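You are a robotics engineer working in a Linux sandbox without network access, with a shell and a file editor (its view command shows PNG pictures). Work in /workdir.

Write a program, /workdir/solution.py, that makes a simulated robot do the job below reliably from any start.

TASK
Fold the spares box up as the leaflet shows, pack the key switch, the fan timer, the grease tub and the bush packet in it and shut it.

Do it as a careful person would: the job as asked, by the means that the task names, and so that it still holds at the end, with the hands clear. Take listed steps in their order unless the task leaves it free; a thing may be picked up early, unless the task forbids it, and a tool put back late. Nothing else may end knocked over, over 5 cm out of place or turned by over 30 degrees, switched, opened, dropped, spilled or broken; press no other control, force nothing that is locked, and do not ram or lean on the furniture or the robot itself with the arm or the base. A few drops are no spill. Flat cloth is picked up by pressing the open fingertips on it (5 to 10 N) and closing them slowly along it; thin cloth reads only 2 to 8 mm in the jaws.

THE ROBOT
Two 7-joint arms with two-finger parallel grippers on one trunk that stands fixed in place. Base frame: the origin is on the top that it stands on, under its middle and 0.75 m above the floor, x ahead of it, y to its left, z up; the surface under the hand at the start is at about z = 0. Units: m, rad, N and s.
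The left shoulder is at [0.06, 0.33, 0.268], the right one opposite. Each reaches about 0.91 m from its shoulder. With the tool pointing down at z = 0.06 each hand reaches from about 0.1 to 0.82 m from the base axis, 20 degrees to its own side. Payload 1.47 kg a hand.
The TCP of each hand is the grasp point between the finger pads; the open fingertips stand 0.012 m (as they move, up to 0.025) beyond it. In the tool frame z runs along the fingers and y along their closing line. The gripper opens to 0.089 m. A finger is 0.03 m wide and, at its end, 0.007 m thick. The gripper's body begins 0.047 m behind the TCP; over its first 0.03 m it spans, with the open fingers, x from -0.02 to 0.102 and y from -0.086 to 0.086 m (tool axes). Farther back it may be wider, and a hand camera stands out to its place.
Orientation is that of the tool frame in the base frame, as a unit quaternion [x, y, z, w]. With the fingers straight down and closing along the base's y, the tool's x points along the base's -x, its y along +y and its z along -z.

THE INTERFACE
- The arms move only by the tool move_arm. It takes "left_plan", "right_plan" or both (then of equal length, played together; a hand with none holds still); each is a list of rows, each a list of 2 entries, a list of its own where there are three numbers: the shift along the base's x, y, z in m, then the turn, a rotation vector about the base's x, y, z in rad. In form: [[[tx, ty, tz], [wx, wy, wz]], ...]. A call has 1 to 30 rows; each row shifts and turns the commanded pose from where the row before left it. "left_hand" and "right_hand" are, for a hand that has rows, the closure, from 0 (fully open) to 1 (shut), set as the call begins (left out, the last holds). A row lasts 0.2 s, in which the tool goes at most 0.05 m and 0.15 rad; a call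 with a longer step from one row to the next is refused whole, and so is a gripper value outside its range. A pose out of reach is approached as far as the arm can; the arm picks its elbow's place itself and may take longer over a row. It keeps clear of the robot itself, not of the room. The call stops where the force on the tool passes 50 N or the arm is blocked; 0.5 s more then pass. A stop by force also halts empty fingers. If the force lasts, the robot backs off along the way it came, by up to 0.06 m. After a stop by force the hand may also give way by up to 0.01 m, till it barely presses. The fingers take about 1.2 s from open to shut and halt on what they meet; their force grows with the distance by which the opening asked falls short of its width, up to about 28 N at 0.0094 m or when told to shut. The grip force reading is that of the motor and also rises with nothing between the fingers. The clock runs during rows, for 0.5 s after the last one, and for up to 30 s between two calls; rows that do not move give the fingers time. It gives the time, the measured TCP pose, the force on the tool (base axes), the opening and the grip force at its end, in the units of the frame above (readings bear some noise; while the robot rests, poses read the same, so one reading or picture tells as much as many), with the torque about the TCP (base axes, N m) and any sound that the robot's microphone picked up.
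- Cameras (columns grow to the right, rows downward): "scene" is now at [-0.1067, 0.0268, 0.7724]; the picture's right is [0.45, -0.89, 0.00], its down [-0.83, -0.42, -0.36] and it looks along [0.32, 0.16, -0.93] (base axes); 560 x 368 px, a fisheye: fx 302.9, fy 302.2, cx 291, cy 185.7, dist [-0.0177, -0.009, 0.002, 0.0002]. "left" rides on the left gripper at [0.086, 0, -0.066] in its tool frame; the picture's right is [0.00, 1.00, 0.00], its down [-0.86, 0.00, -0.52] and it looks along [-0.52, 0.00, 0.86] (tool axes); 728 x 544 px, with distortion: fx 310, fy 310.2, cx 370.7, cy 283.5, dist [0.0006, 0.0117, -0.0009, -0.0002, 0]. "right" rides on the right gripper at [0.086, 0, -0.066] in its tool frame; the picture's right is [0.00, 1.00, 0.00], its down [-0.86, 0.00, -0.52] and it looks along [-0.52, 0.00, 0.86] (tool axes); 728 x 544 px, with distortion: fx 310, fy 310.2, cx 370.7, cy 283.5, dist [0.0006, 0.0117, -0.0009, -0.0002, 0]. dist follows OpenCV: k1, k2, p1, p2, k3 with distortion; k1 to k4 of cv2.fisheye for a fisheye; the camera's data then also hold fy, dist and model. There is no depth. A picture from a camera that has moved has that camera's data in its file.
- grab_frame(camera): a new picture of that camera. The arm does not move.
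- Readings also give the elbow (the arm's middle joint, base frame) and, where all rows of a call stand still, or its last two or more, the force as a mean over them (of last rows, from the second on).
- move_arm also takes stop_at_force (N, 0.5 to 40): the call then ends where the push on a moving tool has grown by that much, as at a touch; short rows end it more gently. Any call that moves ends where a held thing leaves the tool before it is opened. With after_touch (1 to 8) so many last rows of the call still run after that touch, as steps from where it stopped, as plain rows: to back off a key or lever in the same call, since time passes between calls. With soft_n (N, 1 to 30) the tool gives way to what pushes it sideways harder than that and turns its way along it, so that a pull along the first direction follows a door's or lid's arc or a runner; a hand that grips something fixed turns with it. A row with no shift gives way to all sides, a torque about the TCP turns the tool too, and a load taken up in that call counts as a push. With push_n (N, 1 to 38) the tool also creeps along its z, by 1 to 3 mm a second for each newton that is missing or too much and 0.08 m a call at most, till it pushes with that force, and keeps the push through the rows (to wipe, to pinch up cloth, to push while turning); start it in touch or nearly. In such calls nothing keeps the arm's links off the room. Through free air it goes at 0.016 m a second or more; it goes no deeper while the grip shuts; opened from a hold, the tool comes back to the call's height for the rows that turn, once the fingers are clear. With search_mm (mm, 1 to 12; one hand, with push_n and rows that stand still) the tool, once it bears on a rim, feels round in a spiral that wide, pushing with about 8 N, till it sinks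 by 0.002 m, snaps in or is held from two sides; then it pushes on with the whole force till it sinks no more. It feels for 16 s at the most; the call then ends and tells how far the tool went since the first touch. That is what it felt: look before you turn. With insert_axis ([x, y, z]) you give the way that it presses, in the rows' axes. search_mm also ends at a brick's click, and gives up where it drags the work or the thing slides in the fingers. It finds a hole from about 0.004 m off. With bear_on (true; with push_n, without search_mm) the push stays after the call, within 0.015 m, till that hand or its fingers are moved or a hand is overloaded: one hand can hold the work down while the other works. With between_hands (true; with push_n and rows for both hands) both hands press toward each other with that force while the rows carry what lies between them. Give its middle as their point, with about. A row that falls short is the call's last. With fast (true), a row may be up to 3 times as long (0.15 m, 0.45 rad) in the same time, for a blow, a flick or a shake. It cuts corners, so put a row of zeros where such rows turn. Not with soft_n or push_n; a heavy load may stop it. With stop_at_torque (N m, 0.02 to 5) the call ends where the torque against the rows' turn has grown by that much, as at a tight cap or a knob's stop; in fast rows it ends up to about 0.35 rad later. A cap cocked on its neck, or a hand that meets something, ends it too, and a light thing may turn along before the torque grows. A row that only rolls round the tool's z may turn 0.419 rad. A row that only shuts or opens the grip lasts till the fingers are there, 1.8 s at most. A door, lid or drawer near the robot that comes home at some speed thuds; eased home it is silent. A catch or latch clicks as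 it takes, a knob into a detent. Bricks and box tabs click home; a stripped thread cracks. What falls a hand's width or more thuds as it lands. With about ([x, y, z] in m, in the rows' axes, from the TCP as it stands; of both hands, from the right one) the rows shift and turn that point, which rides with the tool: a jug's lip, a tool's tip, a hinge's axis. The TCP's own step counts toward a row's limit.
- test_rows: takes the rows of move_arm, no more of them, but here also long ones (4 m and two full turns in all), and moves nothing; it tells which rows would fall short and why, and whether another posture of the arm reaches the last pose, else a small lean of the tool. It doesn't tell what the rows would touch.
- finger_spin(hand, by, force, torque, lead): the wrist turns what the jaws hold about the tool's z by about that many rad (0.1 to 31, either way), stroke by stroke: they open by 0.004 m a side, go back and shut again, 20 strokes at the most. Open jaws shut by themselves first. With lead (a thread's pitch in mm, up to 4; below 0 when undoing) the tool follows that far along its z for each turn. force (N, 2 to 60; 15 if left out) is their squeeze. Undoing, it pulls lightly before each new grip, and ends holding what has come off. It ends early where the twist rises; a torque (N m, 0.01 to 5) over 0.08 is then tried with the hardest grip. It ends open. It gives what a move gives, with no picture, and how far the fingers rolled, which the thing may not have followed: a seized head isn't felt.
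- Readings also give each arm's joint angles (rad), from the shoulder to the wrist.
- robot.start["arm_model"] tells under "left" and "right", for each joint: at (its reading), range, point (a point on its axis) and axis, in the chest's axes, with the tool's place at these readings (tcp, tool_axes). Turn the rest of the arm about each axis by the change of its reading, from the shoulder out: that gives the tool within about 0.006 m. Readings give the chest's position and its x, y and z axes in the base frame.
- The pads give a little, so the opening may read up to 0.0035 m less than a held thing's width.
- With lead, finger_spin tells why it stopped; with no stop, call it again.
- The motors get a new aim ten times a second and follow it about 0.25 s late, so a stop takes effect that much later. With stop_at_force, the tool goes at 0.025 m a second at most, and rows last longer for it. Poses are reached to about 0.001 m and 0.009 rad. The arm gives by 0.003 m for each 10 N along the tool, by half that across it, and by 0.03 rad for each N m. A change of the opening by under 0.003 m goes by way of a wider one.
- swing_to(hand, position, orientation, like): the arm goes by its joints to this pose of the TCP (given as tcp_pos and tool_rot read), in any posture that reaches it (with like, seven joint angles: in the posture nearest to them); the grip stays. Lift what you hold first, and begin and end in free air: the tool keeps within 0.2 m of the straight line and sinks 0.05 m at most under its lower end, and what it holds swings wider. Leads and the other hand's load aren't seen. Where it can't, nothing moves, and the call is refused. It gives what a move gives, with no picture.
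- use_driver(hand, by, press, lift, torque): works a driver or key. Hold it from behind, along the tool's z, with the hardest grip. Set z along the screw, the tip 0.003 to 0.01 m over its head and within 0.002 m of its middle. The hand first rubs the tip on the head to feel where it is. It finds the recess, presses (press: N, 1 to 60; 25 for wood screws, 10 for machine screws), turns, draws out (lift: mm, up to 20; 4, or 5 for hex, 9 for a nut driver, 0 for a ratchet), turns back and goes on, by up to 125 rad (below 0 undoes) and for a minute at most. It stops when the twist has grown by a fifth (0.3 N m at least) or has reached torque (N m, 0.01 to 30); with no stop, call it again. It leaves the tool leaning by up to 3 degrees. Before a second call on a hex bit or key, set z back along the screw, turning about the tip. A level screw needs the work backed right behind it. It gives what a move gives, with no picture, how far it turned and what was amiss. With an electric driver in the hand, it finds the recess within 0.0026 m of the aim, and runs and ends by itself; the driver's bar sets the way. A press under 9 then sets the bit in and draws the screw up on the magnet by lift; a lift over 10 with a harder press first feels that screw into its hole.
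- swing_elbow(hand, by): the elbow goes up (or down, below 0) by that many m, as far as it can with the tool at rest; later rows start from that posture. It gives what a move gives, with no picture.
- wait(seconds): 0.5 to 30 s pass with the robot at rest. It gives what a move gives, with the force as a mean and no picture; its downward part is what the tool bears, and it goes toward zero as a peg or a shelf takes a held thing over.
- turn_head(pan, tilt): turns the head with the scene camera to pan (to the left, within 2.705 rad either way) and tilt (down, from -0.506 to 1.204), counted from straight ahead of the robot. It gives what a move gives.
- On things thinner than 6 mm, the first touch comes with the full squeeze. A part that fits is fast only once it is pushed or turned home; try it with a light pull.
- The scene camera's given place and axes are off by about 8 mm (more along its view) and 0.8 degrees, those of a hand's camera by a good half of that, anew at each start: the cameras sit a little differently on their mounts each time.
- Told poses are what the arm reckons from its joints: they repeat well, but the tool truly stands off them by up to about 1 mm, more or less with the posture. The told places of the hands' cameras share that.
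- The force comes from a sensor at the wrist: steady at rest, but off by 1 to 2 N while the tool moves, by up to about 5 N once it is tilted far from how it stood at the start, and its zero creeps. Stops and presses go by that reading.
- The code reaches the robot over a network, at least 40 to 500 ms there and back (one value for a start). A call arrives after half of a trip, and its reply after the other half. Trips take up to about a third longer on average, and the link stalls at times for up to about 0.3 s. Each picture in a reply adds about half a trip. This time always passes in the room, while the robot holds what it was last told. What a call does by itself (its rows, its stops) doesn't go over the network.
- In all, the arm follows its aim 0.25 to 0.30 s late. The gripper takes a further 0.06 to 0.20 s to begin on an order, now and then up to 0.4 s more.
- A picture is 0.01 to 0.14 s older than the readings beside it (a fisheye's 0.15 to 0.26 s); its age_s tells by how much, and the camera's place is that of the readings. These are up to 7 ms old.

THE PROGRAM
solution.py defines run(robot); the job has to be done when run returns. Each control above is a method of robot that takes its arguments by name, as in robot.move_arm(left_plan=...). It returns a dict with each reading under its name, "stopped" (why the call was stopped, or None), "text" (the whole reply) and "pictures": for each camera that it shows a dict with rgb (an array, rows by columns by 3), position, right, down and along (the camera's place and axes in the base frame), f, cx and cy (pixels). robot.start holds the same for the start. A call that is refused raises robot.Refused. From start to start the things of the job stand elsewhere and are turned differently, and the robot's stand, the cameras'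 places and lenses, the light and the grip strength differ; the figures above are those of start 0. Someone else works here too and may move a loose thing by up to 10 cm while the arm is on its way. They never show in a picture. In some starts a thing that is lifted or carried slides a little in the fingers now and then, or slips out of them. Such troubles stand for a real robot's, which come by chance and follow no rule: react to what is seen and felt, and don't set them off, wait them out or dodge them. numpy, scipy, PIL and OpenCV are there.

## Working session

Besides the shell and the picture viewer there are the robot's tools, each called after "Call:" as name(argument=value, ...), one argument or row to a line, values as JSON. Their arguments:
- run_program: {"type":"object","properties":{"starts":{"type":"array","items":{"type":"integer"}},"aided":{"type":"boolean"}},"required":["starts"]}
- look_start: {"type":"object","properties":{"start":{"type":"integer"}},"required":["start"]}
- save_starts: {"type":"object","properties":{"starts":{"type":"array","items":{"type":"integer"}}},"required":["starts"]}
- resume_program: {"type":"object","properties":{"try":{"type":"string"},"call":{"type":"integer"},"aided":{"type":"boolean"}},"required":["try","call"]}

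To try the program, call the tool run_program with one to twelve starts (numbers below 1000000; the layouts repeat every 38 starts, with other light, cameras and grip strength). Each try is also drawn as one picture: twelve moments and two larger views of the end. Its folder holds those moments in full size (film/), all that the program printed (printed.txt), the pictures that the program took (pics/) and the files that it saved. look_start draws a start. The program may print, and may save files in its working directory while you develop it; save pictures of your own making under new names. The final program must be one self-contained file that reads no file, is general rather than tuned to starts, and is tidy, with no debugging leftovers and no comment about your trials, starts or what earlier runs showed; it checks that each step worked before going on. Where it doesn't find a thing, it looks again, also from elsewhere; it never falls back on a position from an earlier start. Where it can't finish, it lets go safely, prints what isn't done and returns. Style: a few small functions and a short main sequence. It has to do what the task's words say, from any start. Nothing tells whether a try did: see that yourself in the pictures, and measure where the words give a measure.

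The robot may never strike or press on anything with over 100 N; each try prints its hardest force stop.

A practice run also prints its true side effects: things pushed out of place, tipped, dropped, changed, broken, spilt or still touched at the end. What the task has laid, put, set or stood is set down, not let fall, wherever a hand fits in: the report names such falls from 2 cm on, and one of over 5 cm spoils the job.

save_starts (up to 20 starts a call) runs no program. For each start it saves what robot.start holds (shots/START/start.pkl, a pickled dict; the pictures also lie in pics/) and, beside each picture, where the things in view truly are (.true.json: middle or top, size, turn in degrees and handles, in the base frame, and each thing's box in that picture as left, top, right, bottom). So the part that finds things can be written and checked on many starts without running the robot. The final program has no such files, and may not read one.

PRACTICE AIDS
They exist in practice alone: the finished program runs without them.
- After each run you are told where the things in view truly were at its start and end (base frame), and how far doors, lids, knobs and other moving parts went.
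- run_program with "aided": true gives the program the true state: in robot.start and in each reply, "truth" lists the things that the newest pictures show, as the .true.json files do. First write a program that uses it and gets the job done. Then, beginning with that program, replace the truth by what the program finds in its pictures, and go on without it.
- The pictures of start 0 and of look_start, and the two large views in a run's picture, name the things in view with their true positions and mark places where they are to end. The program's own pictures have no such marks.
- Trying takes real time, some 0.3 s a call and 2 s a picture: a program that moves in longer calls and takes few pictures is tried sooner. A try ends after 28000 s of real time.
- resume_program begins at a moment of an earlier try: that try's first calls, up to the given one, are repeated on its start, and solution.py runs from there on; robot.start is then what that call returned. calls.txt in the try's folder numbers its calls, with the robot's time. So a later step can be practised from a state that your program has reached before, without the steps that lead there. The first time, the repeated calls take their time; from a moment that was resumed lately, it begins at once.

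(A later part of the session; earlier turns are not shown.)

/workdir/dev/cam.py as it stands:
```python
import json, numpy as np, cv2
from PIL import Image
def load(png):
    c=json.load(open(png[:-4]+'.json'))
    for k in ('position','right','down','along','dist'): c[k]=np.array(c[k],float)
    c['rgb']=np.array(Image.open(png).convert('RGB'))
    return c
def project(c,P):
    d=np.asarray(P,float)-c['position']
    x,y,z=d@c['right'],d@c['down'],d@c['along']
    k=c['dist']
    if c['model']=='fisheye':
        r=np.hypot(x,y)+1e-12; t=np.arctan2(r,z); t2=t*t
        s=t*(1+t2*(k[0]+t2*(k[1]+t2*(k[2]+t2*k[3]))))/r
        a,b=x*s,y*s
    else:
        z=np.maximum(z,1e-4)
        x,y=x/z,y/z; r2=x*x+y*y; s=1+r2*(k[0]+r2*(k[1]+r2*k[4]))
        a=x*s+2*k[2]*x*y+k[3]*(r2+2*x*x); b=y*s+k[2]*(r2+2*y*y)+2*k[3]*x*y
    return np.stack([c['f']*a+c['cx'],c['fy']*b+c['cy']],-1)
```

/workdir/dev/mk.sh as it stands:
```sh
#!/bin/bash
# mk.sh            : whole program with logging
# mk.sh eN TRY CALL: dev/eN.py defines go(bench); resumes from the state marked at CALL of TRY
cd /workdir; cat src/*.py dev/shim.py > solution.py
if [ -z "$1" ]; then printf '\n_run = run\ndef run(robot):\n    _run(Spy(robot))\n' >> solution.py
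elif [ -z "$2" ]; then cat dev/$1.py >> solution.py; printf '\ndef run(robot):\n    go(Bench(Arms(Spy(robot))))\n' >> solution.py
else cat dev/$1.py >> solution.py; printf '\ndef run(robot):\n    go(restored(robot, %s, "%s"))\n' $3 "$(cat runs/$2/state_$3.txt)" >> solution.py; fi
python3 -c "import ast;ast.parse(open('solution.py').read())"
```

```bash
cd /workdir && cat src/30_ops.py src/90_main.py
```

```text
SPOTS = np.array(across([(45, 138), (100, 95), (103, 35), (103, -30), (100, -88), (88, -195), (35, -255),
                         (40, -150), (40, -60), (40, 60)]))


def from_arm(hand, tip, points):
    """How far points are from the line between an arm's base and its fingertips."""
    arm, away = tip - BASES[hand], points - BASES[hand]
    share = np.clip(np.sum(arm * away, -1) / np.sum(arm * arm, -1), 0, 1)
    return distance(away, share[..., None] * arm)


def best_spots(path):
    """Two spots on the blank, far apart, that the hands can follow along the most of the path, and how far."""
    tips = spread_out(SPOTS, path)
    left, right = tips[:, :, None], tips[:, None]
    fine = (left[..., 1] - right[..., 1] > 70)
    for hand, own, other in ((LEFT, left, right), (RIGHT, right, left)):
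        fine &= (np.abs(distance(own, BASES[hand]) - 400) < 192) & (own[..., 0] > 70)
        fine &= (distance(own, 0) > 125) & (from_arm(hand, own, other) > 175)
    counts = np.logical_and.accumulate(fine).sum(0)
    merit = (counts + 1) * np.interp(distance(SPOTS[:, None], SPOTS), (175, 200, 260, 400), (0, 0.6, 1, 1.02))
    i, j = np.unravel_index(merit.argmax(), merit.shape)
    return {LEFT: SPOTS[i], RIGHT: SPOTS[j]}, counts[i, j]


def over_spots(spots, box, z):
    return {hand: np.array([*place(box, spot, z, 0)[:3], 75 if hand == LEFT else -75, 0, 0])
            for hand, spot in spots.items()}


def slide(arms, spots, path):
    """Presses both hands' fingertips on the flat blank and slides it along the path."""
    arms.travel(over_spots(spots, path[0], CARD + 4))
    arms.play({hand: [arms.aim[hand]] * 5 for hand in spots}, push_n=6)
    z = {hand: arms.aim[hand][2] for hand in spots}
    log('press', z[LEFT], z[RIGHT], arms.force(LEFT), arms.force(RIGHT))
    arms.play({hand: [over_spots(spots, box, z[hand])[hand] for box in path] for hand in spots}, step=4, push_n=6)
    log('slid', arms.force(LEFT), arms.force(RIGHT))
    arms.travel({hand: arms.raised(hand, 200) for hand in spots})


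def near(box, goal, mm, degrees):
    return distance(box[:2], goal[:2]) < mm and abs(box[2] - goal[2]) < degrees


def bring_blank(bench):
    """Slides the blank to where there is room to fold it, with its lid to the right."""
    goal = best_place(bench.room, FLAT_ROOM, (305, 0))
    for _ in range(16):
        bench.box[2] = (bench.box[2] + 180) % 360 - 180
        if near(bench.box, goal, 8, 3):
            return
        path = slide_path(bench.room, bench.box, goal)
        spots, count = best_spots(path)
        log('slide', goal, *spots.values(), count, path[count - 1], clearance(bench.room, BLANK, path).min())
        if count < 2:
            break
        bench.arms.hover(over_spots(spots, path[0], 200))
        seen = bench.glance()
        if seen and near(bench.box, path[0], 25, 6):
            path += np.linspace(bench.box - path[0], 0, len(path))
            slide(bench.arms, spots, path[:count])
            bench.box = path[count - 1]
            seen = bench.glance()
        if not seen:
            bench.survey()
    raise Unfinished('the blank could not be slid to a free place')


def prepare(bench):
    bench.survey()
    for _ in range(3):
        bring_blank(bench)
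        if bench.calibrate(RIGHT) and bench.calibrate(LEFT):
            bring_blank(bench)
            return bench.look()
        bench.survey()
    raise Unfinished('the blank cannot be made out')


def hold(bench, hand, ready, spot, azimuth, lean=(0, 0), force=34, z=CARD):
    """Pins the box down with the shut fingers of one hand, with the other one at its ready pose."""
    reach = distance(bench.pose(spot, z, 0)[:2], BASES[hand])
    lean = bench.leaning(hand, [spot], lean, least=np.clip(reach, NEAREST, 320))
    pin = bench.pose(spot, z + 2.5 + np.hypot(*lean) / 6, azimuth, lean)
    bench.arms.travel({hand: pin, OTHER[hand]: ready}, width=0)
    bench.arms.bear(hand, force)


class Flap:
    """A flap as the narrow side of shut fingers works on it; r runs outward from the box's middle."""

    def __init__(self, bench, hand, name, along, azimuth, edge=None):
        self.bench, self.arms, self.hand, self.azimuth, self.table = bench, bench.arms, hand, azimuth, 0
        _, outward, self.root, outline = PANELS[name]
        self.edge = edge or max(outline @ unit(outward))
        self.out, self.hinge = unit(outward + bench.box[2]), turned(np.abs(unit(outward + 90)), bench.box[2])
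        self.origin = bench.box[:2] + along * self.hinge

    def dip(self, lean):
        return np.abs(np.radians([lean @ self.out, lean @ self.hinge])) @ [HALF_FINGER, 6]

    def at(self, r, z):
        """The pose with the fingers' inner corner at r and so high over the table."""
        xy = self.origin + (r + HALF_FINGER) * self.out
        lean = lean_off(self.hand, xy)
        return np.array([*xy, self.table + z + self.dip(lean), self.azimuth + self.bench.box[2], *lean])

    def corner(self, pose):
        return np.array([(pose[:2] - self.origin) @ self.out - HALF_FINGER, pose[2] - self.dip(pose[4:]) - self.table])

    def behind(self, angle):
        return self.at(*(turned((self.edge - self.root - 9, -1.5), angle) + (self.root, 1)))

    def reach(self, pin):
        """Pins the box with the other hand and feels for the table in front of the flap."""
        hold(self.bench, OTHER[self.hand], self.at(self.edge + 9, 6), *pin)
        touched = self.arms.touch(self.hand, self.at(self.edge + 9, -4), step=2)
        self.table = self.corner(self.arms.pose(self.hand))[1]
        if not touched or self.table > 3:
            raise Unfinished('there is no room for the fingers at a flap')

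    def press_edge(self, force):
        """Presses on the flap's edge; gives how much farther out it is felt than it was seen."""
        self.arms.move(self.hand, self.at(self.edge + 9, 0.3), self.at(self.edge - 1, 0.3), step=3)
        self.arms.press(self.hand, [*(force * self.out), 2], 0.35, 5)
        log('edge', self.table, self.corner(self.arms.pose(self.hand)) - (self.edge, 0), self.arms.force(self.hand))
        return np.clip(self.corner(self.arms.pose(self.hand))[0] - self.edge, -2.5, 4)

    def pry(self, force, root=None, stops=(4, 9), curl=0):
        """Takes the edge up along its arc by friction and lets it spring back; tells whether it stayed on."""
        arms, root = self.arms, root or self.root
        length = self.edge - root
        arm, low = self.corner(arms.aim[self.hand]) - (root, 0)
        for angles in np.split(np.arange(3, 65, 3), stops):
            way = np.maximum(arm - curl * np.minimum(angles / 42, 1) ** 2, length - 13) * unit(angles)
            arms.move(self.hand, *[self.at(root + r, low + z) for r, z in way.T], step=6)
            push = turned([arms.force(self.hand)[:2] @ self.out, arms.force(self.hand)[2]], -angles[-1])
            arm += np.clip(0.3 * (push[0] - force), -1.5, 1.5)
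            log('lifted', angles[-1], push, np.linalg.norm(self.corner(arms.pose(self.hand)) - (root, 0)) - length)
            if np.linalg.norm(push) < 1.5:
                break
        arms.move(self.hand, self.at(root + 0.7 * length, length), self.at(self.edge + 8, length / 2),
                  self.at(self.edge + 8, 2), step=15)
        log('  pried', *[f'{abbr(n)}={a:.0f}' for n, a in true_folds(0).items() if n in ('front wall', 'wall top', 'inner wall')] if self.edge == 166 and snap(arms, self.hand, True) else '')
        return angles[-1] > 50

    def push_to(self, angle):
        self.arms.move(self.hand, *map(self.behind, np.arange(18, angle, 8)), self.behind(angle), step=8)

    def set_at(self, angle):
        """Holds the flap at the angle till its crease has set, and lets it come back."""
        asked, length = angle, self.edge - self.root
        for _ in range(4):
            r, z = self.corner(self.arms.pose(self.hand)) - (self.root, 1)
            asked += np.clip(angle - 2.5 - np.degrees(np.arctan2(z, r)), -6, 6)
            self.arms.move(self.hand, *[self.behind(asked)] * 5)
        log('held', asked, self.arms.force(self.hand))
        self.arms.move(self.hand, *map(self.behind, np.linspace(angle, 90, 5)),
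                       self.at(self.root + length / 2, length), step=12)


def crease(bench, hand, pin, name, along, azimuth, force, angle):
    """Lifts a flap by its edge and folds it so far over that it springs back to about square."""
    flap = Flap(bench, hand, name, along, azimuth)
    flap.reach(pin)
    if bench.folds.get(name, 0) < 15:
        flap.origin += flap.press_edge(force) * flap.out
        flap.pry(force)
    flap.push_to(angle)
    flap.set_at(angle)


def fold_side(bench, name, effort):
    own, s = (RIGHT, 1) if bench.box[1] < 40 else (LEFT, -1)
    if name == 'far side':
        crease(bench, OTHER[own], [(-45, -45 * s), -45 * s], name, 45 * s, -180 * s, 11 + effort, 148 + effort)
    else:
        make_room(bench, SIDED_ROOM, (325, bench.box[1]), (86.5, 0), 90)
        crease(bench, own, [(35, 50 * s), 70 * s, (15, 3 * s)], name, 40 * s, 180 * s, 11 + effort, 148 + effort)
    bench.folds.update({name.replace('side', ear): -24 for ear in ('front ear', 'back ear')})


def pinch(arms, goals, hand, width=40):
    """Takes the hands to their goals and shuts one of them on card; gives the thickness that it holds."""
    arms.travel(goals, z=80, width={other: width * (other == hand) for other in goals})
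    arms.move(hand, *[goals[hand]] * 5, width=0)
    log('pinch', arms.width(hand), arms.force(hand))
    return arms.width(hand)


def let_go(arms, hand, width=40):
    arms.move(hand, *[arms.aim[hand]] * 4, width=width)


def fold_ear(bench, name, effort):
    """Sweeps an ear in, well past square, while the other hand holds its side upright."""
    arms, sx, sy = bench.arms, 1 if 'far' in name else -1, 1 if 'front' in name else -1
    hand = LEFT if sy > 0 else RIGHT
    bearing = heading(hand, bench.pose((120 * sx, 100 * sy), 0, 0)[:2]) - bench.box[2]
    azimuth = sy * min(70, 135 + sy * bearing)

    def spot(a, gap=0.0):
        along, normal = unit(a)[::-1] * [-sx, sy], unit(a) * [sx, sy]
        bulk = np.abs(turned(normal, -azimuth)) @ [HALF_FINGER, 6]
        return np.array([86.5 * sx, 68 * sy]) + 34 * along + (bulk + 1.5 + gap) * normal

    cramped = distance(bench.pose((86.5 * sx, -35 * sy), 0, 0)[:2], BASES[OTHER[hand]]) < 270
    held = (86.5 * sx, -sy * (20 if cramped else 35))
    slant = bench.leaning(OTHER[hand], [held], (0, 0 if cramped else -20 * sy), toward=(0, 1))
    grip = bench.pose(held, 18, -90 * sy, slant)
    spots = [spot(-26, 15), *map(spot, np.linspace(-10, 157 + 3 * effort, 15))]
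    lean = bench.leaning(hand, spots, slant + (0, sy * (19 if cramped else 25)))
    poses = [bench.pose(xy - 12 * np.tan(np.radians(lean)), 23, azimuth, lean) for xy in spots]
    if pinch(arms, {OTHER[hand]: grip, hand: poses[0]}, OTHER[hand]) > 0.8:
        arms.move(hand, *poses, *poses[-1:] * 13, step=10)
        log('ear', arms.force(hand), lean, cramped)
        arms.move(hand, *poses[-1:-5:-1], step=10)
    let_go(arms, OTHER[hand])


def roll_front(bench, effort):
    """Curls and raises the front wall and lays the inner wall over the ears; tells whether the fingers rest on it."""
    make_room(bench, EARED_ROOM, bench.box[:2], (86.5, 0), 90, slack=8)
    flap = Flap(bench, LEFT, 'front wall', 0, 90, edge=166)
    flap.reach([(0, -56), 0, (0, -24), 28])
    shift = max(flap.press_edge(14), -1) * flap.out
    flap.origin += shift
    bench.box[:2] += shift
    flap.pry(14, root=120)
    for _ in range(3):
        flap.press_edge(7 + effort)
        if flap.pry(7 + effort, stops=(4, 7, 9, 11, 13, 16), curl=3.5):
            flap.push_to(90)
            way = (88, 84), (72, 82), (59, 73), (45, 62), (47, 55)
            bench.arms.move(LEFT, *[bench.pose((0, y), z, 90) for y, z in way], step=6)
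            log('rolled', bench.arms.force(LEFT))
            return bench.arms.touch(LEFT, bench.pose((0, 52), 42, 90), force=7)
    return False


def jaws(bench, inner, z, width):
    """The left hand's pose astride the front wall, with the inner fingertip at this y and z."""
    return bench.pose((0, inner + width / 2), z - shortening(width), 0)


def follow_down(bench):
    """Opens the fingers that rest on the inner wall, and swings it down with the inner one."""
    arms = bench.arms
    log('topped', arms.force(LEFT), arms.pose(LEFT)[2])
    arms.move(LEFT, bench.pose((0, 45), 49, 90), bench.pose((0, 36), 49, 0), step=6)
    for inner, z, width in ((36, 49, 14), (36, 49, 30), (35, 49, 45), (35, 49, 58), (35, 41, 58), (35, 38, 44),
                            (38, 32, 38), (43, 24, 33)):
        arms.move(LEFT, *[jaws(bench, inner, z, width)] * 2, width=width, step=6)


def pinch_front(bench):
    """Pinches the foot of the inner wall against the front wall, again and again till they meet."""
    arms = bench.arms
    for _ in range(6):
        arms.insist(LEFT, *[jaws(bench, 48, 18, 28)] * 2, width=28, step=6)
        arms.insist(LEFT, jaws(bench, 46, 5.5, 28), step=4)
        log('down', arms.force(LEFT), arms.width(LEFT), arms.pose(LEFT)[2])
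        outward = unit(bench.box[2] + 90)
        bench.box[:2] += np.clip(0.25 * (arms.force(LEFT)[:2] @ outward - 2), 0, 2) * outward
        arms.insist(LEFT, *[bench.pose((0, 68), 6, 0)] * 12, width=0)
        log('pinch', arms.width(LEFT), arms.force(LEFT))
        if arms.width(LEFT) < 11:
            break
    for width in (5, 8.5, 12, 36):
        arms.move(LEFT, *[bench.pose((0, 68), 6, 0)] * 3, width=width)
    arms.lift(LEFT)


def lock_front(bench):
    """Pinches the double wall together and presses on its top; tells whether both tabs were heard to click."""
    arms, locked = bench.arms, bench.arms.clicks + 2
    follow_down(bench)
    for _ in range(3):
        pinch_front(bench)
        for x in (0, -45, 45):
            arms.travel({LEFT: bench.pose((x, 66), 56, 90)}, width=0)
            arms.touch(LEFT, bench.pose((x, 66), 40, 90), force=25)
            log('seated', arms.force(LEFT), arms.pose(LEFT)[2])
            if arms.clicks >= locked:
                return True
        arms.travel({LEFT: jaws(bench, 40, 30, 40)}, width=40)
    return False


def fold_front(bench):
    for effort in range(4):
        mark(bench, 'front wall')
        if attempt(bench, roll_front, effort):
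            if not lock_front(bench):
                break
            bench.folds.update({part: 90 for part in PANELS if 'front' in part}, **{'wall top': 90, 'inner wall': 90})
            bench.folds.update({'far side': 89, 'near side': 89})
            return bench.look()
        bench.look()
    raise Unfinished('the front wall could not be locked')


def make_room(bench, points, wish, handle=(0, 68), azimuth=0, slack=12):
    """Draws the box by one of its walls to a place with room for these points of its frame."""
    arms, goal = bench.arms, best_place(bench.room, points, wish)
    for _ in range(3):
        if near(bench.box, goal, slack, slack / 2):
            return
        log('carry', goal, clearance(bench.room, points, goal))
        goals = {RIGHT: kept_off(RIGHT, bench.pose((0, -220), HIGH, -90)), LEFT: bench.pose(handle, 20, azimuth)}
        if 1 < pinch(arms, goals, LEFT) < 14:
            arms.move(LEFT, place(goal, handle, 20, azimuth), step=15, turn=4)
            bench.box = goal
        let_go(arms, LEFT)
        bench.look()


def fold_wing(bench, name, effort):
    if name == 'far wing':
        make_room(bench, FAR_WING_ROOM, (305, 60))
        spot = np.clip(245 - bench.box[0], -55, -30), -228
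        crease(bench, LEFT, [spot, -70, (0, -18)], name, -174, -180, 11 + effort, 149 + 2 * effort)
    else:
        make_room(bench, NEAR_WING_ROOM, (350, 60))
        crease(bench, RIGHT, [(35, -165), 70, (15, 3)], name, -178, 180, 11 + effort, 151 + 2 * effort)


def fold_tuck(bench, name, effort):
    make_room(bench, NEAR_WING_ROOM, (350, 60))
    crease(bench, RIGHT, [(20, -170), 0, (0, 25)], name, -25, -90, 13 + effort, 135 + 2 * effort)


def on_lid(wall, lid, r, off):
    """The y and z of a point r along the lid and off its middle plane, with the two folds at these angles."""
    frame = panel_frames([0, 0, 0], {'back wall': wall, 'lid': lid})['lid']
    return on_panel(frame, (0, -117 - r), off)[1:]


def hold_front(bench, ready):
    hold(bench, LEFT, ready, (30, 79), 90, (5, 12), 18, 49)


def lift_lid(bench, name, effort):
    """Pulls the lid up by its tuck, so that it stays high enough for a finger to get under it."""
    arms, wall, lid = bench.arms, bench.folds.get('back wall', 0), bench.folds.get('lid', 0)

    def grip(a):
        y, z = on_lid(wall + a, lid, 134.5, 17)
        return bench.pose((-30, y), z, 0, (0, wall + lid + 0.85 * a - 7))

    top = 52 + 2 * effort - wall - lid
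    hold_front(bench, grip(0) + [0, 0, 70, 0, 0, 0])
    arms.travel({RIGHT: grip(0)}, width=40)
    arms.move(RIGHT, *[grip(0)] * 4, width=0)
    log('tuck pinch', arms.width(RIGHT), arms.force(RIGHT))
    arms.move(RIGHT, *map(grip, np.linspace(0, top, 13)), *[grip(top)] * 15, step=12)
    log('lid up', arms.force(RIGHT), arms.force(LEFT)); snap(arms, LEFT)
    arms.move(RIGHT, *map(grip, np.linspace(top, top - 28, 7)), step=12)
    let_go(arms, RIGHT)
    arms.insist(RIGHT, arms.aim[RIGHT] + [*(50 * attitude(arms.aim[RIGHT]).apply([0, 0, -1])), 0, 0, 0])
    arms.lift(RIGHT, 170)
    bench.folds['lid'] = 2


def behind_lid(bench, wall, lid, r, lean, gap=0.0):
    """The right hand's pose with the fingertips' front corner on the lid's outer face."""
    y, z = on_lid(wall, lid, r, -CARD / 2 - gap) + HALF_FINGER * unit(lean) * [-1, 1]
    return bench.pose((-10, y), z, -90, (0, lean))


def push_upright(bench):
    """Gets the right fingers under the lid and pushes until the back wall stands."""
    arms, wall, lid = bench.arms, bench.folds['back wall'], bench.folds['lid']
    ready = behind_lid(bench, wall, lid, 131, -40, 12) + [*turned((0, -45), bench.box[2]), 0, 0, 0, 0]
    hold_front(bench, np.array([*ready[:2], HIGH, *ready[3:]]))
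    arms.move(RIGHT, ready)
    arms.move(RIGHT, behind_lid(bench, wall, lid, 115, -40, 12), step=10)
    log('under', arms.force(RIGHT), arms.pose(RIGHT))
    arms.move(RIGHT, *[behind_lid(bench, a, lid, 115, -40, 12) for a in np.arange(wall, 62 - 0.75 * lid, 6)],
              behind_lid(bench, 50, 20, 90, -40), behind_lid(bench, 58, 15, 50, -38), step=10)
    log('behind', arms.force(RIGHT))
    arms.move(RIGHT, behind_lid(bench, 75, 15, 50, -30), behind_lid(bench, 90, 22, 50, -20), step=8)
    log('upright', arms.force(RIGHT)); snap(arms, LEFT)


def raise_back(bench, name, effort):
    arms = bench.arms
    push_upright(bench)
    arms.move(RIGHT, *[arms.aim[RIGHT]] * 15, behind_lid(bench, 65, 15, 50, -35), behind_lid(bench, 40, 10, 60, -40),
              behind_lid(bench, 25, 5, 170, -30), step=12)
    arms.lift(RIGHT, HIGH)


def shut_lid(bench, name, effort):
    """Lowers the lid with one hand while the other steadies the box and then guides the tuck in."""
    arms = bench.arms

    def lower(wall, *angles):
        arms.move(RIGHT, *[behind_lid(bench, wall, a, 50, -15) for a in angles], step=5)
        log('lower', angles[-1], arms.force(RIGHT), arms.force(LEFT)); snap(arms, LEFT)

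    def guide(y, z):
        return bench.pose((30, y + HALF_FINGER), z, 90, (5, 5))

    push_upright(bench)
    lower(90, 35, 48, 58)
    if arms.force(RIGHT)[2] > 10:
        raise Unfinished('a wing does not go into the box')
    arms.lift(LEFT, 66)
    arms.move(LEFT, guide(82, 54), step=5)
    lower(88, 69)
    arms.move(LEFT, guide(59.5, 53), step=4)
    lower(88, 76, 84)
    arms.move(LEFT, guide(110, 80))
    lower(86, 90)
    arms.touch(RIGHT, behind_lid(bench, 86, 110, 50, -15), force=8)
    arms.press(RIGHT, [0, 0, 12], 0.2, 4)
    log('pressed', arms.force(RIGHT), arms.pose(RIGHT)[2]); snap(arms, LEFT)
    arms.move(RIGHT, *[arms.aim[RIGHT]] * 30)
    arms.move(RIGHT, arms.raised(RIGHT, 58), step=1)
    log('eased', arms.force(RIGHT), arms.pose(RIGHT)[2]); snap(arms, LEFT)
    bench.folds['back wall'] = 87


def attempt(bench, action, *details):
    """Gives what the action gives; where it is broken off, the hands let go and rise."""
    try:
        return action(bench, *details)
    except (Unfinished, bench.arms.robot.Refused) as trouble:
        log('  > broken off:', trouble)
        bench.arms.withdraw()


def fold(bench, name, action, rest, least, parts=()):
    """Does one fold, measures how it rests, and does it again, harder, while it falls short."""
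    for effort in range(4):
        mark(bench, name)
        attempt(bench, action, name, effort)
        bench.folds[name] = rest
        bench.look(name)
        if sum(bench.folds[part] for part in (name, *parts)) >= least:
            return
    raise Unfinished(f'the {name} could not be folded')


def fold_box(bench):
    for name in ('far side', 'near side'):
        fold(bench, name, fold_side, 87, 82)
    for name in ('near back ear', 'far back ear', 'far front ear', 'near front ear'):
        fold(bench, name, fold_ear, 91, 86)
    fold_front(bench)
    fold(bench, 'far wing', fold_wing, 86, 84)
    fold(bench, 'tuck', fold_tuck, 79, 66)
    fold(bench, 'near wing', fold_wing, 86, 83.5)
    fold(bench, 'back wall', lift_lid, 20, 15, ['lid'])
    fold(bench, 'back wall', raise_back, 44, 30)


def shut_box(bench):
    fold(bench, 'lid', shut_lid, 92, 168, ['back wall'])


def run(robot):
    bench = Bench(Arms(robot))
    steps = {'lay the blank ready': prepare, 'fold the box': fold_box, 'pack it': pack_things, 'shut it': shut_box}
    try:
        for name, step in list(steps.items()):
            step(bench)
            del steps[name]
        log('DONE')
    except (Unfinished, robot.Refused) as trouble:
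        log('NOT DONE', trouble)
        bench.arms.withdraw()
        print(f'Stopped, as {trouble}. Not done: {", ".join(steps)}.')
```

```bash
cd /workdir && cat src/40_pack.py dev/shim.py; timeout 500 python3 dev/dry.py 0 2>&1 | tail -15
```

```text
CARRY = 72.0


def grip_on(found, azimuth, z):
    return np.array([*found[:2], z, azimuth, *lean_off(LEFT, found[:2])])


def grip_azimuths(found, period):
    """The ways in which the left hand can take a thing; first those with room for its camera and level jaws."""
    def cost(azimuth):
        room = distance(np.array([*BASES.values(), (0, 0)]), found[:2] + 100 * unit(azimuth)).min()
        return max(200 - room, 0) + abs(azimuth - 90) / 10 + abs(lean_off(LEFT, found[:2]) @ unit(azimuth + 90))

    azimuths = np.arange(found[2] % period - 180, 180, period)
    return sorted(azimuths[(np.abs(azimuths) < 130) & (np.abs(azimuths - heading(LEFT, found[:2])) < 155)], key=cost)


def find_thing(bench, thing, around, attempt):
    """Looks for a thing near a place, from another side at each attempt."""
    bearing = heading(LEFT, around[:2])
    spot = BASES[LEFT] + max(distance(around[:2], BASES[LEFT]) + 40, 240) * unit(bearing)
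    azimuth = min(bearing + (0, -70, 60)[attempt % 3], 120)
    bench.arms.hover({LEFT: np.array([min(spot[0], 380), spot[1], HIGH, azimuth, 0, 0]),
                      RIGHT: bench.pose((20, -290), HIGH, -90)})
    return search_thing([bench.view(LEFT)], thing, around, 230)


def reach_for(bench, thing, found, attempt):
    """Brings the left hand down over a thing, looking again on the way; gives the pose to grip it in."""
    for turn in range(4):
        if found is None:
            break
        azimuths = grip_azimuths(found, thing.period)
        above = grip_on(found, azimuths[(attempt + 1) // 2 % len(azimuths)], 130)
        bench.arms.travel({LEFT: above}, z=130, width=thing.width + (22, 9)[attempt % 2])
        found = search_thing([bench.view(LEFT)], thing, found, 150)
        if found is None:
            break
        twist = (found[2] - above[3] + thing.period / 2) % thing.period - thing.period / 2
        shift = distance(found[:2], above[:2])
        if shift < 20 and abs(twist) < 20:
            bench.arms.move(LEFT, grip_on(found, above[3] + twist, 54))
            if still_there(bench.view(LEFT), thing, found) or turn > 1 and shift < 6:
                on_tray = np.abs(turned(found[:2] - bench.tray[:2], -bench.tray[2])).max() < 100
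                return grip_on(found, above[3] + twist, 6 + (TRAY_FLOOR if on_tray else CARD))
    return None


def holds(arms):
    return 15 < arms.width(LEFT) < 60


def take(arms, grip):
    """Grips a thing from above and lifts it; tells whether it is in the jaws."""
    opening = arms.width(LEFT)
    arms.touch(LEFT, grip + [0, 0, np.hypot(*grip[4:]) / 4, 0, 0, 0], force=4, step=5)
    log('down', grip, arms.pose(LEFT)[2], arms.force(LEFT))
    if arms.pose(LEFT)[2] < grip[2] + 8:
        arms.move(LEFT, *[arms.aim[LEFT]] * 5, width=0)
        log('grip', arms.width(LEFT), arms.force(LEFT))
        if holds(arms):
            arms.move(LEFT, arms.raised(LEFT, CARRY), step=15)
            return holds(arms)
        let_go(arms, LEFT, opening)
    return False


def lower(arms, pose):
    """Carries what the left hand holds over the pose and lowers it; tells whether it came to stand there."""
    arms.lift(LEFT, CARRY)
    way = np.linspace(arms.aim[LEFT], [*pose[:2], CARRY, *pose[3:]], 7)[1:]
    arrived = arms.move(LEFT, *[kept_off(LEFT, point) for point in way[:-1]], way[-1], step=30)
    log('carried', arms.width(LEFT), arms.force(LEFT), arms.pose(LEFT))
    if arrived and holds(arms):
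        arms.touch(LEFT, pose - [0, 0, 9, 0, 0, 0], force=4, step=5)
        log('set', arms.pose(LEFT)[2] - pose[2], arms.width(LEFT), arms.force(LEFT))
    return holds(arms) and arms.pose(LEFT)[2] < pose[2] + 12


def pack(bench, name, attempt):
    """Tries to put one thing in its place in the box, and else puts it back; tells whether it is packed."""
    mark(bench, name)
    arms, thing, packed = bench.arms, THINGS[name], False
    grip = reach_for(bench, thing, find_thing(bench, thing, bench.lost.get(name, bench.tray), attempt), attempt)
    truly(name, grip)
    if grip is not None and take(arms, grip):
        packed = lower(arms, bench.pose(thing.slot, CARD + 6, 90, (0, grip[4:] @ unit(grip[3]))))
        if not packed and holds(arms):
            lower(arms, grip)
        bench.lost[name] = arms.pose(LEFT)
        let_go(arms, LEFT, arms.width(LEFT) + 8)
    arms.lift(LEFT, HIGH)
    bench.look()
    truly(name, bench.pose(thing.slot, 0, 90))
    return packed


def pack_things(bench):
    """Packs the things in turn; one that is hemmed in waits till the others are gone."""
    rest = list(THINGS)
    for first in range(0, 8, 2):
        rest = [name for name in rest if not (pack(bench, name, first) or pack(bench, name, first + 1))]
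    if rest:
        raise Unfinished('the ' + ' and the '.join(rest) + ' could not be packed')

# ---- development shim
import json, pickle, base64, zlib, traceback
np.set_printoptions(precision=1, suppress=True, linewidth=170)
LOG = open('log.txt', 'w', buffering=1); RAW = open('raw.txt', 'w', buffering=1)
CALLS = [0]; CLOCK = [0]; TRUTH = {}; FRESH = {}
def log(*a):
    print(f'[{CALLS[0]}]', *[np.round(x, 1) if isinstance(x, (float, np.floating, np.ndarray)) else x for x in a], file=LOG)
class Spy:
    def __init__(s, r, first=0): s.r = r; s.start = r.start; s.Refused = r.Refused; CALLS[0] = first; s.note(r.start)
    def note(s, r):
        CLOCK[0] = r.get('clock', CLOCK[0])
        for t in r.get('truth') or []: TRUTH[t['name'].replace('spares box ', '')] = t; FRESH[t['name'].replace('spares box ', '')] = CALLS[0]
    def __getattr__(s, name):
        def f(**kw):
            r = getattr(s.r, name)(**kw); CALLS[0] += 1; s.note(r)
            print(json.dumps(dict({k: v for k, v in r.items() if k not in ('pictures', 'text', 'arm_model')}, call=CALLS[0], name=name, opts={k: v for k, v in kw.items() if 'plan' not in k}), default=lambda o: o.tolist()), file=RAW)
            if name != 'grab_frame':
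                for l in r['text'].split('\n'):
                    if l and not l.startswith(('clock', 'left_', 'right_', 'chest', 'head', 'left joints', 'right joints')) and 'changed by as much as was asked' not in l and 'stops so far' not in l: log('  >', l[:200])
            return r
        return f
SHORT = {'left side': 'far side', 'right side': 'near side', 'left front ear': 'far front ear', 'right front ear': 'near front ear', 'left back ear': 'far back ear', 'right back ear': 'near back ear', 'front wall': 'front wall', 'wall top': 'wall top', 'inner wall': 'inner wall',
         'back wall': 'back wall', 'lid': 'lid', 'left lid wing': 'far wing', 'right lid wing': 'near wing', 'lid flap': 'tuck'}
def abbr(n): return ''.join(w[0] for w in n.split()).upper()
def true_folds(age=3): return {SHORT[n]: t['now'] for n, t in TRUTH.items() if n in SHORT and CALLS[0] - FRESH[n] <= age}
def snap(arms, cam, quiet=False):
    arms.robot.grab_frame(camera=cam)
    if not quiet: log('   snap', true_box(), *[f'{abbr(n)}={a:.0f}' for n, a in sorted(true_folds(0).items()) if abs(a) > 0.9 and n in ('back wall', 'lid', 'tuck', 'far wing', 'near wing', 'wall top')])
    return True
def true_box():
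    t = TRUTH.get('spares box')
    return np.array([t['centre'][0] * 1000, t['centre'][1] * 1000, t['yaw'] % 360 - 180]) if t else np.zeros(3)
def report(bench, box, folds, quality):
    T = true_folds(); err = box - true_box(); err[2] = (err[2] + 180) % 360 - 180
    log(f'  fit q={100 * quality:.0f}', box, 'err', err if TRUTH else '', *[f'{abbr(n)}={folds.get(n, 0):.0f}/{T[n]:.0f}' if n in T else f'{abbr(n)}={folds[n]:.0f}' for n in PANELS if folds.get(n) or abs(T.get(n, 0)) > 2])
def mark(bench, name):
    log('==', name, f't={CLOCK[0]:.0f}')
    state = dict(bench.__dict__, arms=None, room=np.clip(bench.room, -120, 120).astype(np.int8), aim=bench.arms.aim)
    open(f'state_{CALLS[0]}.txt', 'w').write(base64.b64encode(zlib.compress(pickle.dumps(state))).decode())
def restored(robot, call, text):
    bench = Bench(Arms(Spy(robot, call))); state = pickle.loads(zlib.decompress(base64.b64decode(text))); state.pop('aim')
    bench.__dict__.update(state, arms=bench.arms, room=state['room'].astype(float)); return bench
def truly(name, pose):
    t = TRUTH.get(name)
    if t and pose is not None:
        d = turned(np.array(t['centre'][:2]) * 1000 - pose[:2], -pose[3]); per = THINGS[name].period
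        log('  truly', name, 'along/across', d, 'yaw', (t['yaw'] - pose[3] + per / 2) % per - per / 2, 'z', t['foot_top_z'], 'tilt', t['tilt'], 'age', CALLS[0] - FRESH[name])
layout 0 s/046_start0
   calls 403 clock 746 [(300, -120, 0), (325, -115, 0), (325, -116, -5), (305, -10, 0), (350, 10, 0)]
```

```bash
cd /workdir && ls -d runs/04[3-6]_* | tr '\n' ' '; bash dev/mk.sh; cp -r src /tmp/src_047
```

```text
runs/043_start37 runs/044_start0 runs/044_start13 runs/044_start15 runs/044_start22 runs/044_start23 runs/044_start29 runs/044_start31 runs/045_start0 runs/045_start1 runs/045_start10 runs/045_start13 runs/045_start15 runs/045_start23 runs/045_start27 runs/045_start29 runs/045_start31 runs/045_start34 runs/045_start5 runs/045_start7 runs/046_start0 runs/046_start1 runs/046_start10 runs/046_start13 runs/046_start15 runs/046_start23 runs/046_start27 runs/046_start29 runs/046_start31 runs/046_start34 runs/046_start5 runs/046_start7 
```

Call:
run_program(
  starts=[1,13,2,3,4,6,8,9,11,22,27,29],
  aided=true,
)

```text
start 1: the program ran to its end; ended at 1136 s after 578 calls; force stops 0; side effects: none; picture: runs/047_start1/film.png
truly, at the start (base frame, m): spares box middle [0.203, 0.147, 0.002], turned 160.0 degrees; key switch middle [0.154, 0.594, 0.022], turned -81.0 degrees; spares box inside top [0.203, 0.145, 0.003], turned 160.0 degrees; fan timer middle [0.241, 0.622, 0.024], turned -81.0 degrees; grease tub middle [0.26, 0.529, 0.022], turned -81.0 degrees; bush packet middle [0.173, 0.499, 0.019], turned 9.0 degrees; spares tray middle [0.209, 0.567, 0.007], turned -81.0 degrees; spares box left side middle [0.306, 0.11, 0.002], turned to 0.0 degrees (shut 90.0, open 0.0); rim cap middle [0.442, 0.07, 0.645], turned -90.0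 degrees; spares box left back ear middle [0.275, 0.022, 0.002], turned to 0.0 degrees (shut 90.0, open 0.0); rim cap middle [0.442, 0.025, 0.645], turned -90.0 degrees; rim cap middle [0.442, -0.02, 0.645], turned -90.0 degrees; spares box left front ear middle [0.339, 0.201, 0.002], turned to -0.0 degrees (shut 90.0, open 0.0); box leaflet middle [0.58, 0.241, 0.133], turned -90.0 degrees; fan vane middle [0.442, 0.14, 0.655], turned 0.0 degrees; spinner nut middle [0.522, 0.125, 0.649], turned -90.0 degrees
truly, at the end (base frame, m): spares box wall top middle [0.353, 0.259, 0.047], turned to 86.4 degrees (shut 90.0, open 0.0); spares box lid middle [0.353, 0.183, 0.047], turned to 91.4 degrees (shut 90.0, open 0.0); spares box lid flap middle [0.353, 0.251, 0.03], turned to 88.2 degrees (shut 90.0, open 0.0); spares box inner wall middle [0.353, 0.255, 0.025], turned to 92.7 degrees (shut 90.0, open 0.0); spares box front wall middle [0.353, 0.262, 0.024], turned to 89.4 degrees (shut 90.0, open 0.0); spares box right lid wing middle [0.27, 0.187, 0.03], turned to 87.5 degrees (shut 90.0, open 0.0); spares box back wall middle [0.353, 0.118, 0.024], turned to 87.9 degrees (shut 90.0, open 0.0); spares box left lid wing middle [0.436, 0.186, 0.03], turned to 87.5 degrees (shut 90.0, open 0.0); spares box right side middle [0.266, 0.19, 0.024], turned to 89.1 degrees (shut 90.0, open 0.0); spares box left side middle [0.44, 0.19, 0.024], turned to 89.2 degrees (shut 90.0, open 0.0); box leaflet middle [0.58, 0.241, 0.133], turned -90.0 degrees; blue work shorts middle [0.39, -0.255, 0.029], its own corners (two of the hem, then the upper outer ends) [[0.356, -0.301, 0.002], [0.452, -0.29, 0.001], [0.458, -0.295, 0.035], [0.391, -0.342, 0.001]], the middle of its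 top edge [0.479, -0.243, 0.055], 24% lying open; rim cap middle [0.442, 0.025, 0.645], turned -90.0 degrees; rim cap middle [0.442, 0.07, 0.645], turned -90.0 degrees; rim cap middle [0.442, -0.02, 0.645], turned -90.0 degrees; fan vane middle [0.442, 0.21, 0.655], turned 0.0 degrees
truly, parts that move: spares box left side turns from 90 (shut) to 0 (open) degrees: 0 at the start, 0 to 146.8 on the way, 89.2 at the end; spares box left back ear turns from 90 (shut) to 0 (open) degrees: 0 at the start, -27.9 to 172 on the way, 95 at the end; spares box left front ear turns from 90 (shut) to 0 (open) degrees: -0 at the start, -28 to 167.7 on the way, 89.6 at the end; spares box back wall turns from 90 (shut) to 0 (open) degrees: -0 at the start, -0.8 to 90.8 on the way, 87.9 at the end; spares box left lid wing turns from 90 (shut) to 0 (open) degrees: 0 at the start, -0.1 to 149.2 on the way, 87.5 at the end; spares box front wall turns from 90 (shut) to 0 (open) degrees: -0 at the start, -0.1 to 91.3 on the way, 89.4 at the end; spares box lid turns from 90 (shut) to 0 (open) degrees: 0 at the start, -0.3 to 91.4 on the way, 91.4 at the end; spares box wall top turns from 90 (shut) to 0 (open) degrees: -0 at the start, -0.1 to 97.9 on the way, 86.4 at the end

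start 13: the program ran to its end; ended at 947 s after 539 calls; force stops 0; side effects: none; picture: runs/047_start13/film.png
truly, at the start (base frame, m): spares box middle [0.207, 0.224, 0.002], turned -176.0 degrees; key switch middle [0.314, 0.584, 0.022], turned 129.0 degrees; spares box inside top [0.207, 0.222, 0.003], turned -176.0 degrees; fan timer middle [0.253, 0.516, 0.024], turned 129.0 degrees; grease tub middle [0.19, 0.587, 0.022], turned 129.0 degrees; bush packet middle [0.249, 0.657, 0.019], turned -141.0 degrees; box leaflet middle [0.584, 0.1, 0.133], turned -82.0 degrees; spares box left lid wing middle [0.319, 0.045, 0.002], turned to 0.0 degrees (shut 90.0, open 0.0); spares box left back ear middle [0.323, 0.138, 0.002], turned to 0.0 degrees (shut 90.0, open 0.0); spares box lid middle [0.221, 0.041, 0.002], turned to 0.0 degrees (shut 90.0, open 0.0); spares box lid flap middle [0.227, -0.043, 0.002], turned to 0.0 degrees (shut 90.0, open 0.0); spares box left side middle [0.316, 0.232, 0.002], turned to 0.0 degrees (shut 90.0, open 0.0); blue work shorts middle [0.39, -0.255, 0.029], its own corners (two of the hem, then the upper outer ends) [[0.356, -0.301, 0.002], [0.452, -0.29, 0.001], [0.458, -0.296, 0.035], [0.391, -0.342, 0.001]], the middle of its top edge [0.479, -0.244, 0.055], 24% lying open; spares box back wall middle [0.214, 0.13, 0.002], turned to -0.0 degrees (shut 90.0, open 0.0); spares tray middle [0.253, 0.58, 0.007], turned 129.0 degrees; fan vane middle [0.442, 0.21, 0.655], turned 0.0 degrees
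truly, at the end (base frame, m): spares box inside top [0.35, 0.189, 0.003], turned 180.0 degrees; spares box wall top middle [0.351, 0.259, 0.047], turned to 86.2 degrees (shut 90.0, open 0.0); spares box lid middle [0.35, 0.184, 0.046], turned to 92.3 degrees (shut 90.0, open 0.0); spares box lid flap middle [0.351, 0.251, 0.028], turned to 87.4 degrees (shut 90.0, open 0.0); spares box inner wall middle [0.351, 0.255, 0.025], turned to 92.8 degrees (shut 90.0, open 0.0); spares box front wall middle [0.351, 0.263, 0.024], turned to 89.4 degrees (shut 90.0, open 0.0); spares box back wall middle [0.35, 0.118, 0.024], turned to 88.0 degrees (shut 90.0, open 0.0); spares box right lid wing middle [0.267, 0.188, 0.029], turned to 87.5 degrees (shut 90.0, open 0.0); spares box left lid wing middle [0.433, 0.186, 0.029], turned to 87.6 degrees (shut 90.0, open 0.0); spares box right side middle [0.263, 0.191, 0.024], turned to 89.3 degrees (shut 90.0, open 0.0); spares box left side middle [0.437, 0.19, 0.024], turned to 89.5 degrees (shut 90.0, open 0.0); box leaflet middle [0.584, 0.1, 0.133], turned -82.0 degrees; blue work shorts middle [0.39, -0.255, 0.029], its own corners (two of the hem, then the upper outer ends) [[0.356, -0.301, 0.002], [0.452, -0.29, 0.001], [0.458, -0.295, 0.035], [0.391, -0.342, 0.001]], the middle of its top edge [0.479, -0.243, 0.055], 24% lying open; rim cap middle [0.442, 0.025, 0.645], turned -90.0 degrees; rim cap middle [0.442, 0.07, 0.645], turned -90.0 degrees; rim cap middle [0.442, -0.02, 0.645], turned -90.0 degrees
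truly, parts that move: spares box left lid wing turns from 90 (shut) to 0 (open) degrees: 0 at the start, -0.1 to 149.9 on the way, 87.6 at the end; spares box left back ear turns from 90 (shut) to 0 (open) degrees: 0 at the start, -27.9 to 172 on the way, 95.2 at the end; spares box lid turns from 90 (shut) to 0 (open) degrees: 0 at the start, -0.2 to 92.3 on the way, 92.3 at the end; spares box lid flap turns from 90 (shut) to 0 (open) degrees: 0 at the start, 0 to 135.6 on the way, 87.4 at the end; spares box left side turns from 90 (shut) to 0 (open) degrees: 0 at the start, 0 to 146.7 on the way, 89.5 at the end; spares box back wall turns from 90 (shut) to 0 (open) degrees: -0 at the start, -0.6 to 90.8 on the way, 88 at the end; spares box right lid wing turns from 90 (shut) to 0 (open) degrees: 0 at the start, 0 to 149.5 on the way, 87.5 at the end; spares box right back ear turns from 90 (shut) to 0 (open) degrees: 0 at the start, -23.1 to 149.2 on the way, 89.4 at the end

start 2: the program ran to its end; ended at 857 s after 446 calls; force stops 1, the hardest at 50 N; side effects: none; picture: runs/047_start2/film.png
truly, at the start (base frame, m): spares box middle [0.274, -0.196, 0.002], turned 178.0 degrees; key switch middle [0.286, 0.229, 0.022], turned -137.0 degrees; spares box inside top [0.274, -0.197, 0.003], turned 178.0 degrees; fan timer middle [0.358, 0.173, 0.024], turned -137.0 degrees; grease tub middle [0.291, 0.105, 0.022], turned -137.0 degrees; bush packet middle [0.218, 0.159, 0.019], turned -47.0 degrees; spares tray middle [0.294, 0.168, 0.007], turned -137.0 degrees; fan vane middle [0.442, -0.05, 0.655], turned 0.0 degrees; spares box inner wall middle [0.28, -0.05, 0.002], turned to 0.0 degrees (shut 90.0, open 0.0);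 spares box wall top middle [0.279, -0.075, 0.002], turned to -0.0 degrees (shut 90.0, open 0.0); fan vane middle [0.442, -0.12, 0.655], turned 0.0 degrees; spares box front wall middle [0.278, -0.101, 0.002], turned to -0.0 degrees (shut 90.0, open 0.0); fan vane middle [0.442, 0.02, 0.655], turned 0.0 degrees; spares box left front ear middle [0.387, -0.104, 0.002], turned to -0.0 degrees (shut 90.0, open 0.0); rim cap middle [0.442, 0.09, 0.645], turned -90.0 degrees; fan vane middle [0.442, -0.19, 0.655], turned 0.0 degrees
truly, at the end (base frame, m): spares box middle [0.321, -0.192, 0.002], turned -176.0 degrees; key switch middle [0.286, 0.229, 0.022], turned -137.0 degrees; spares box inside top [0.321, -0.193, 0.003], turned -176.0 degrees; fan timer middle [0.358, 0.173, 0.024], turned -137.0 degrees; grease tub middle [0.291, 0.105, 0.022], turned -137.0 degrees; bush packet middle [0.218, 0.159, 0.019], turned -47.0 degrees; spares box inner wall middle [0.314, -0.082, 0.054], turned to 48.5 degrees (shut 90.0, open 0.0); spares box right back ear middle [0.263, -0.264, 0.026], turned to 90.5 degrees (shut 90.0, open 0.0); spares box wall top middle [0.313, -0.081, 0.03], turned to 14.8 degrees (shut 90.0, open 0.0); spares box left back ear middle [0.388, -0.253, 0.026], turned to 95.9 degrees (shut 90.0, open 0.0); spares box right front ear middle [0.257, -0.127, 0.026], turned to 88.1 degrees (shut 90.0, open 0.0); spares box left front ear middle [0.376, -0.117, 0.026], turned to 84.3 degrees (shut 90.0, open 0.0); spares box front wall middle [0.315, -0.102, 0.014], turned to 34.7 degrees (shut 90.0, open 0.0); spares box right side middle [0.233, -0.198, 0.024], turned to 85.8 degrees (shut 90.0, open 0.0); spares box back wall middle [0.327, -0.286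, 0.002], turned to 0.2 degrees (shut 90.0, open 0.0); spares box left side middle [0.409, -0.186, 0.024], turned to 85.0 degrees (shut 90.0, open 0.0)
truly, parts that move: spares box inner wall turns from 90 (shut) to 0 (open) degrees: 0 at the start, 0 to 96 on the way, 48.5 at the end; spares box wall top turns from 90 (shut) to 0 (open) degrees: -0 at the start, -0.1 to 36.2 on the way, 14.8 at the end; spares box front wall turns from 90 (shut) to 0 (open) degrees: -0 at the start, -0.1 to 92 on the way, 34.7 at the end; spares box left front ear turns from 90 (shut) to 0 (open) degrees: -0 at the start, -27.6 to 168.4 on the way, 84.3 at the end; spares box right front ear turns from 90 (shut) to 0 (open) degrees: -0 at the start, -27.9 to 150.6 on the way, 88.1 at the end; spares box left side turns from 90 (shut) to 0 (open) degrees: 0 at the start, 0 to 146.1 on the way, 85 at the end; spares box right side turns from 90 (shut) to 0 (open) degrees: 0 at the start, -0.1 to 146.2 on the way, 85.8 at the end; spares box back wall turns from 90 (shut) to 0 (open) degrees: -0 at the start, -0.4 to 1.1 on the way, 0.2 at the end
Stopped, as the front wall could not be locked. Not done: fold the box, pack it, shut it.

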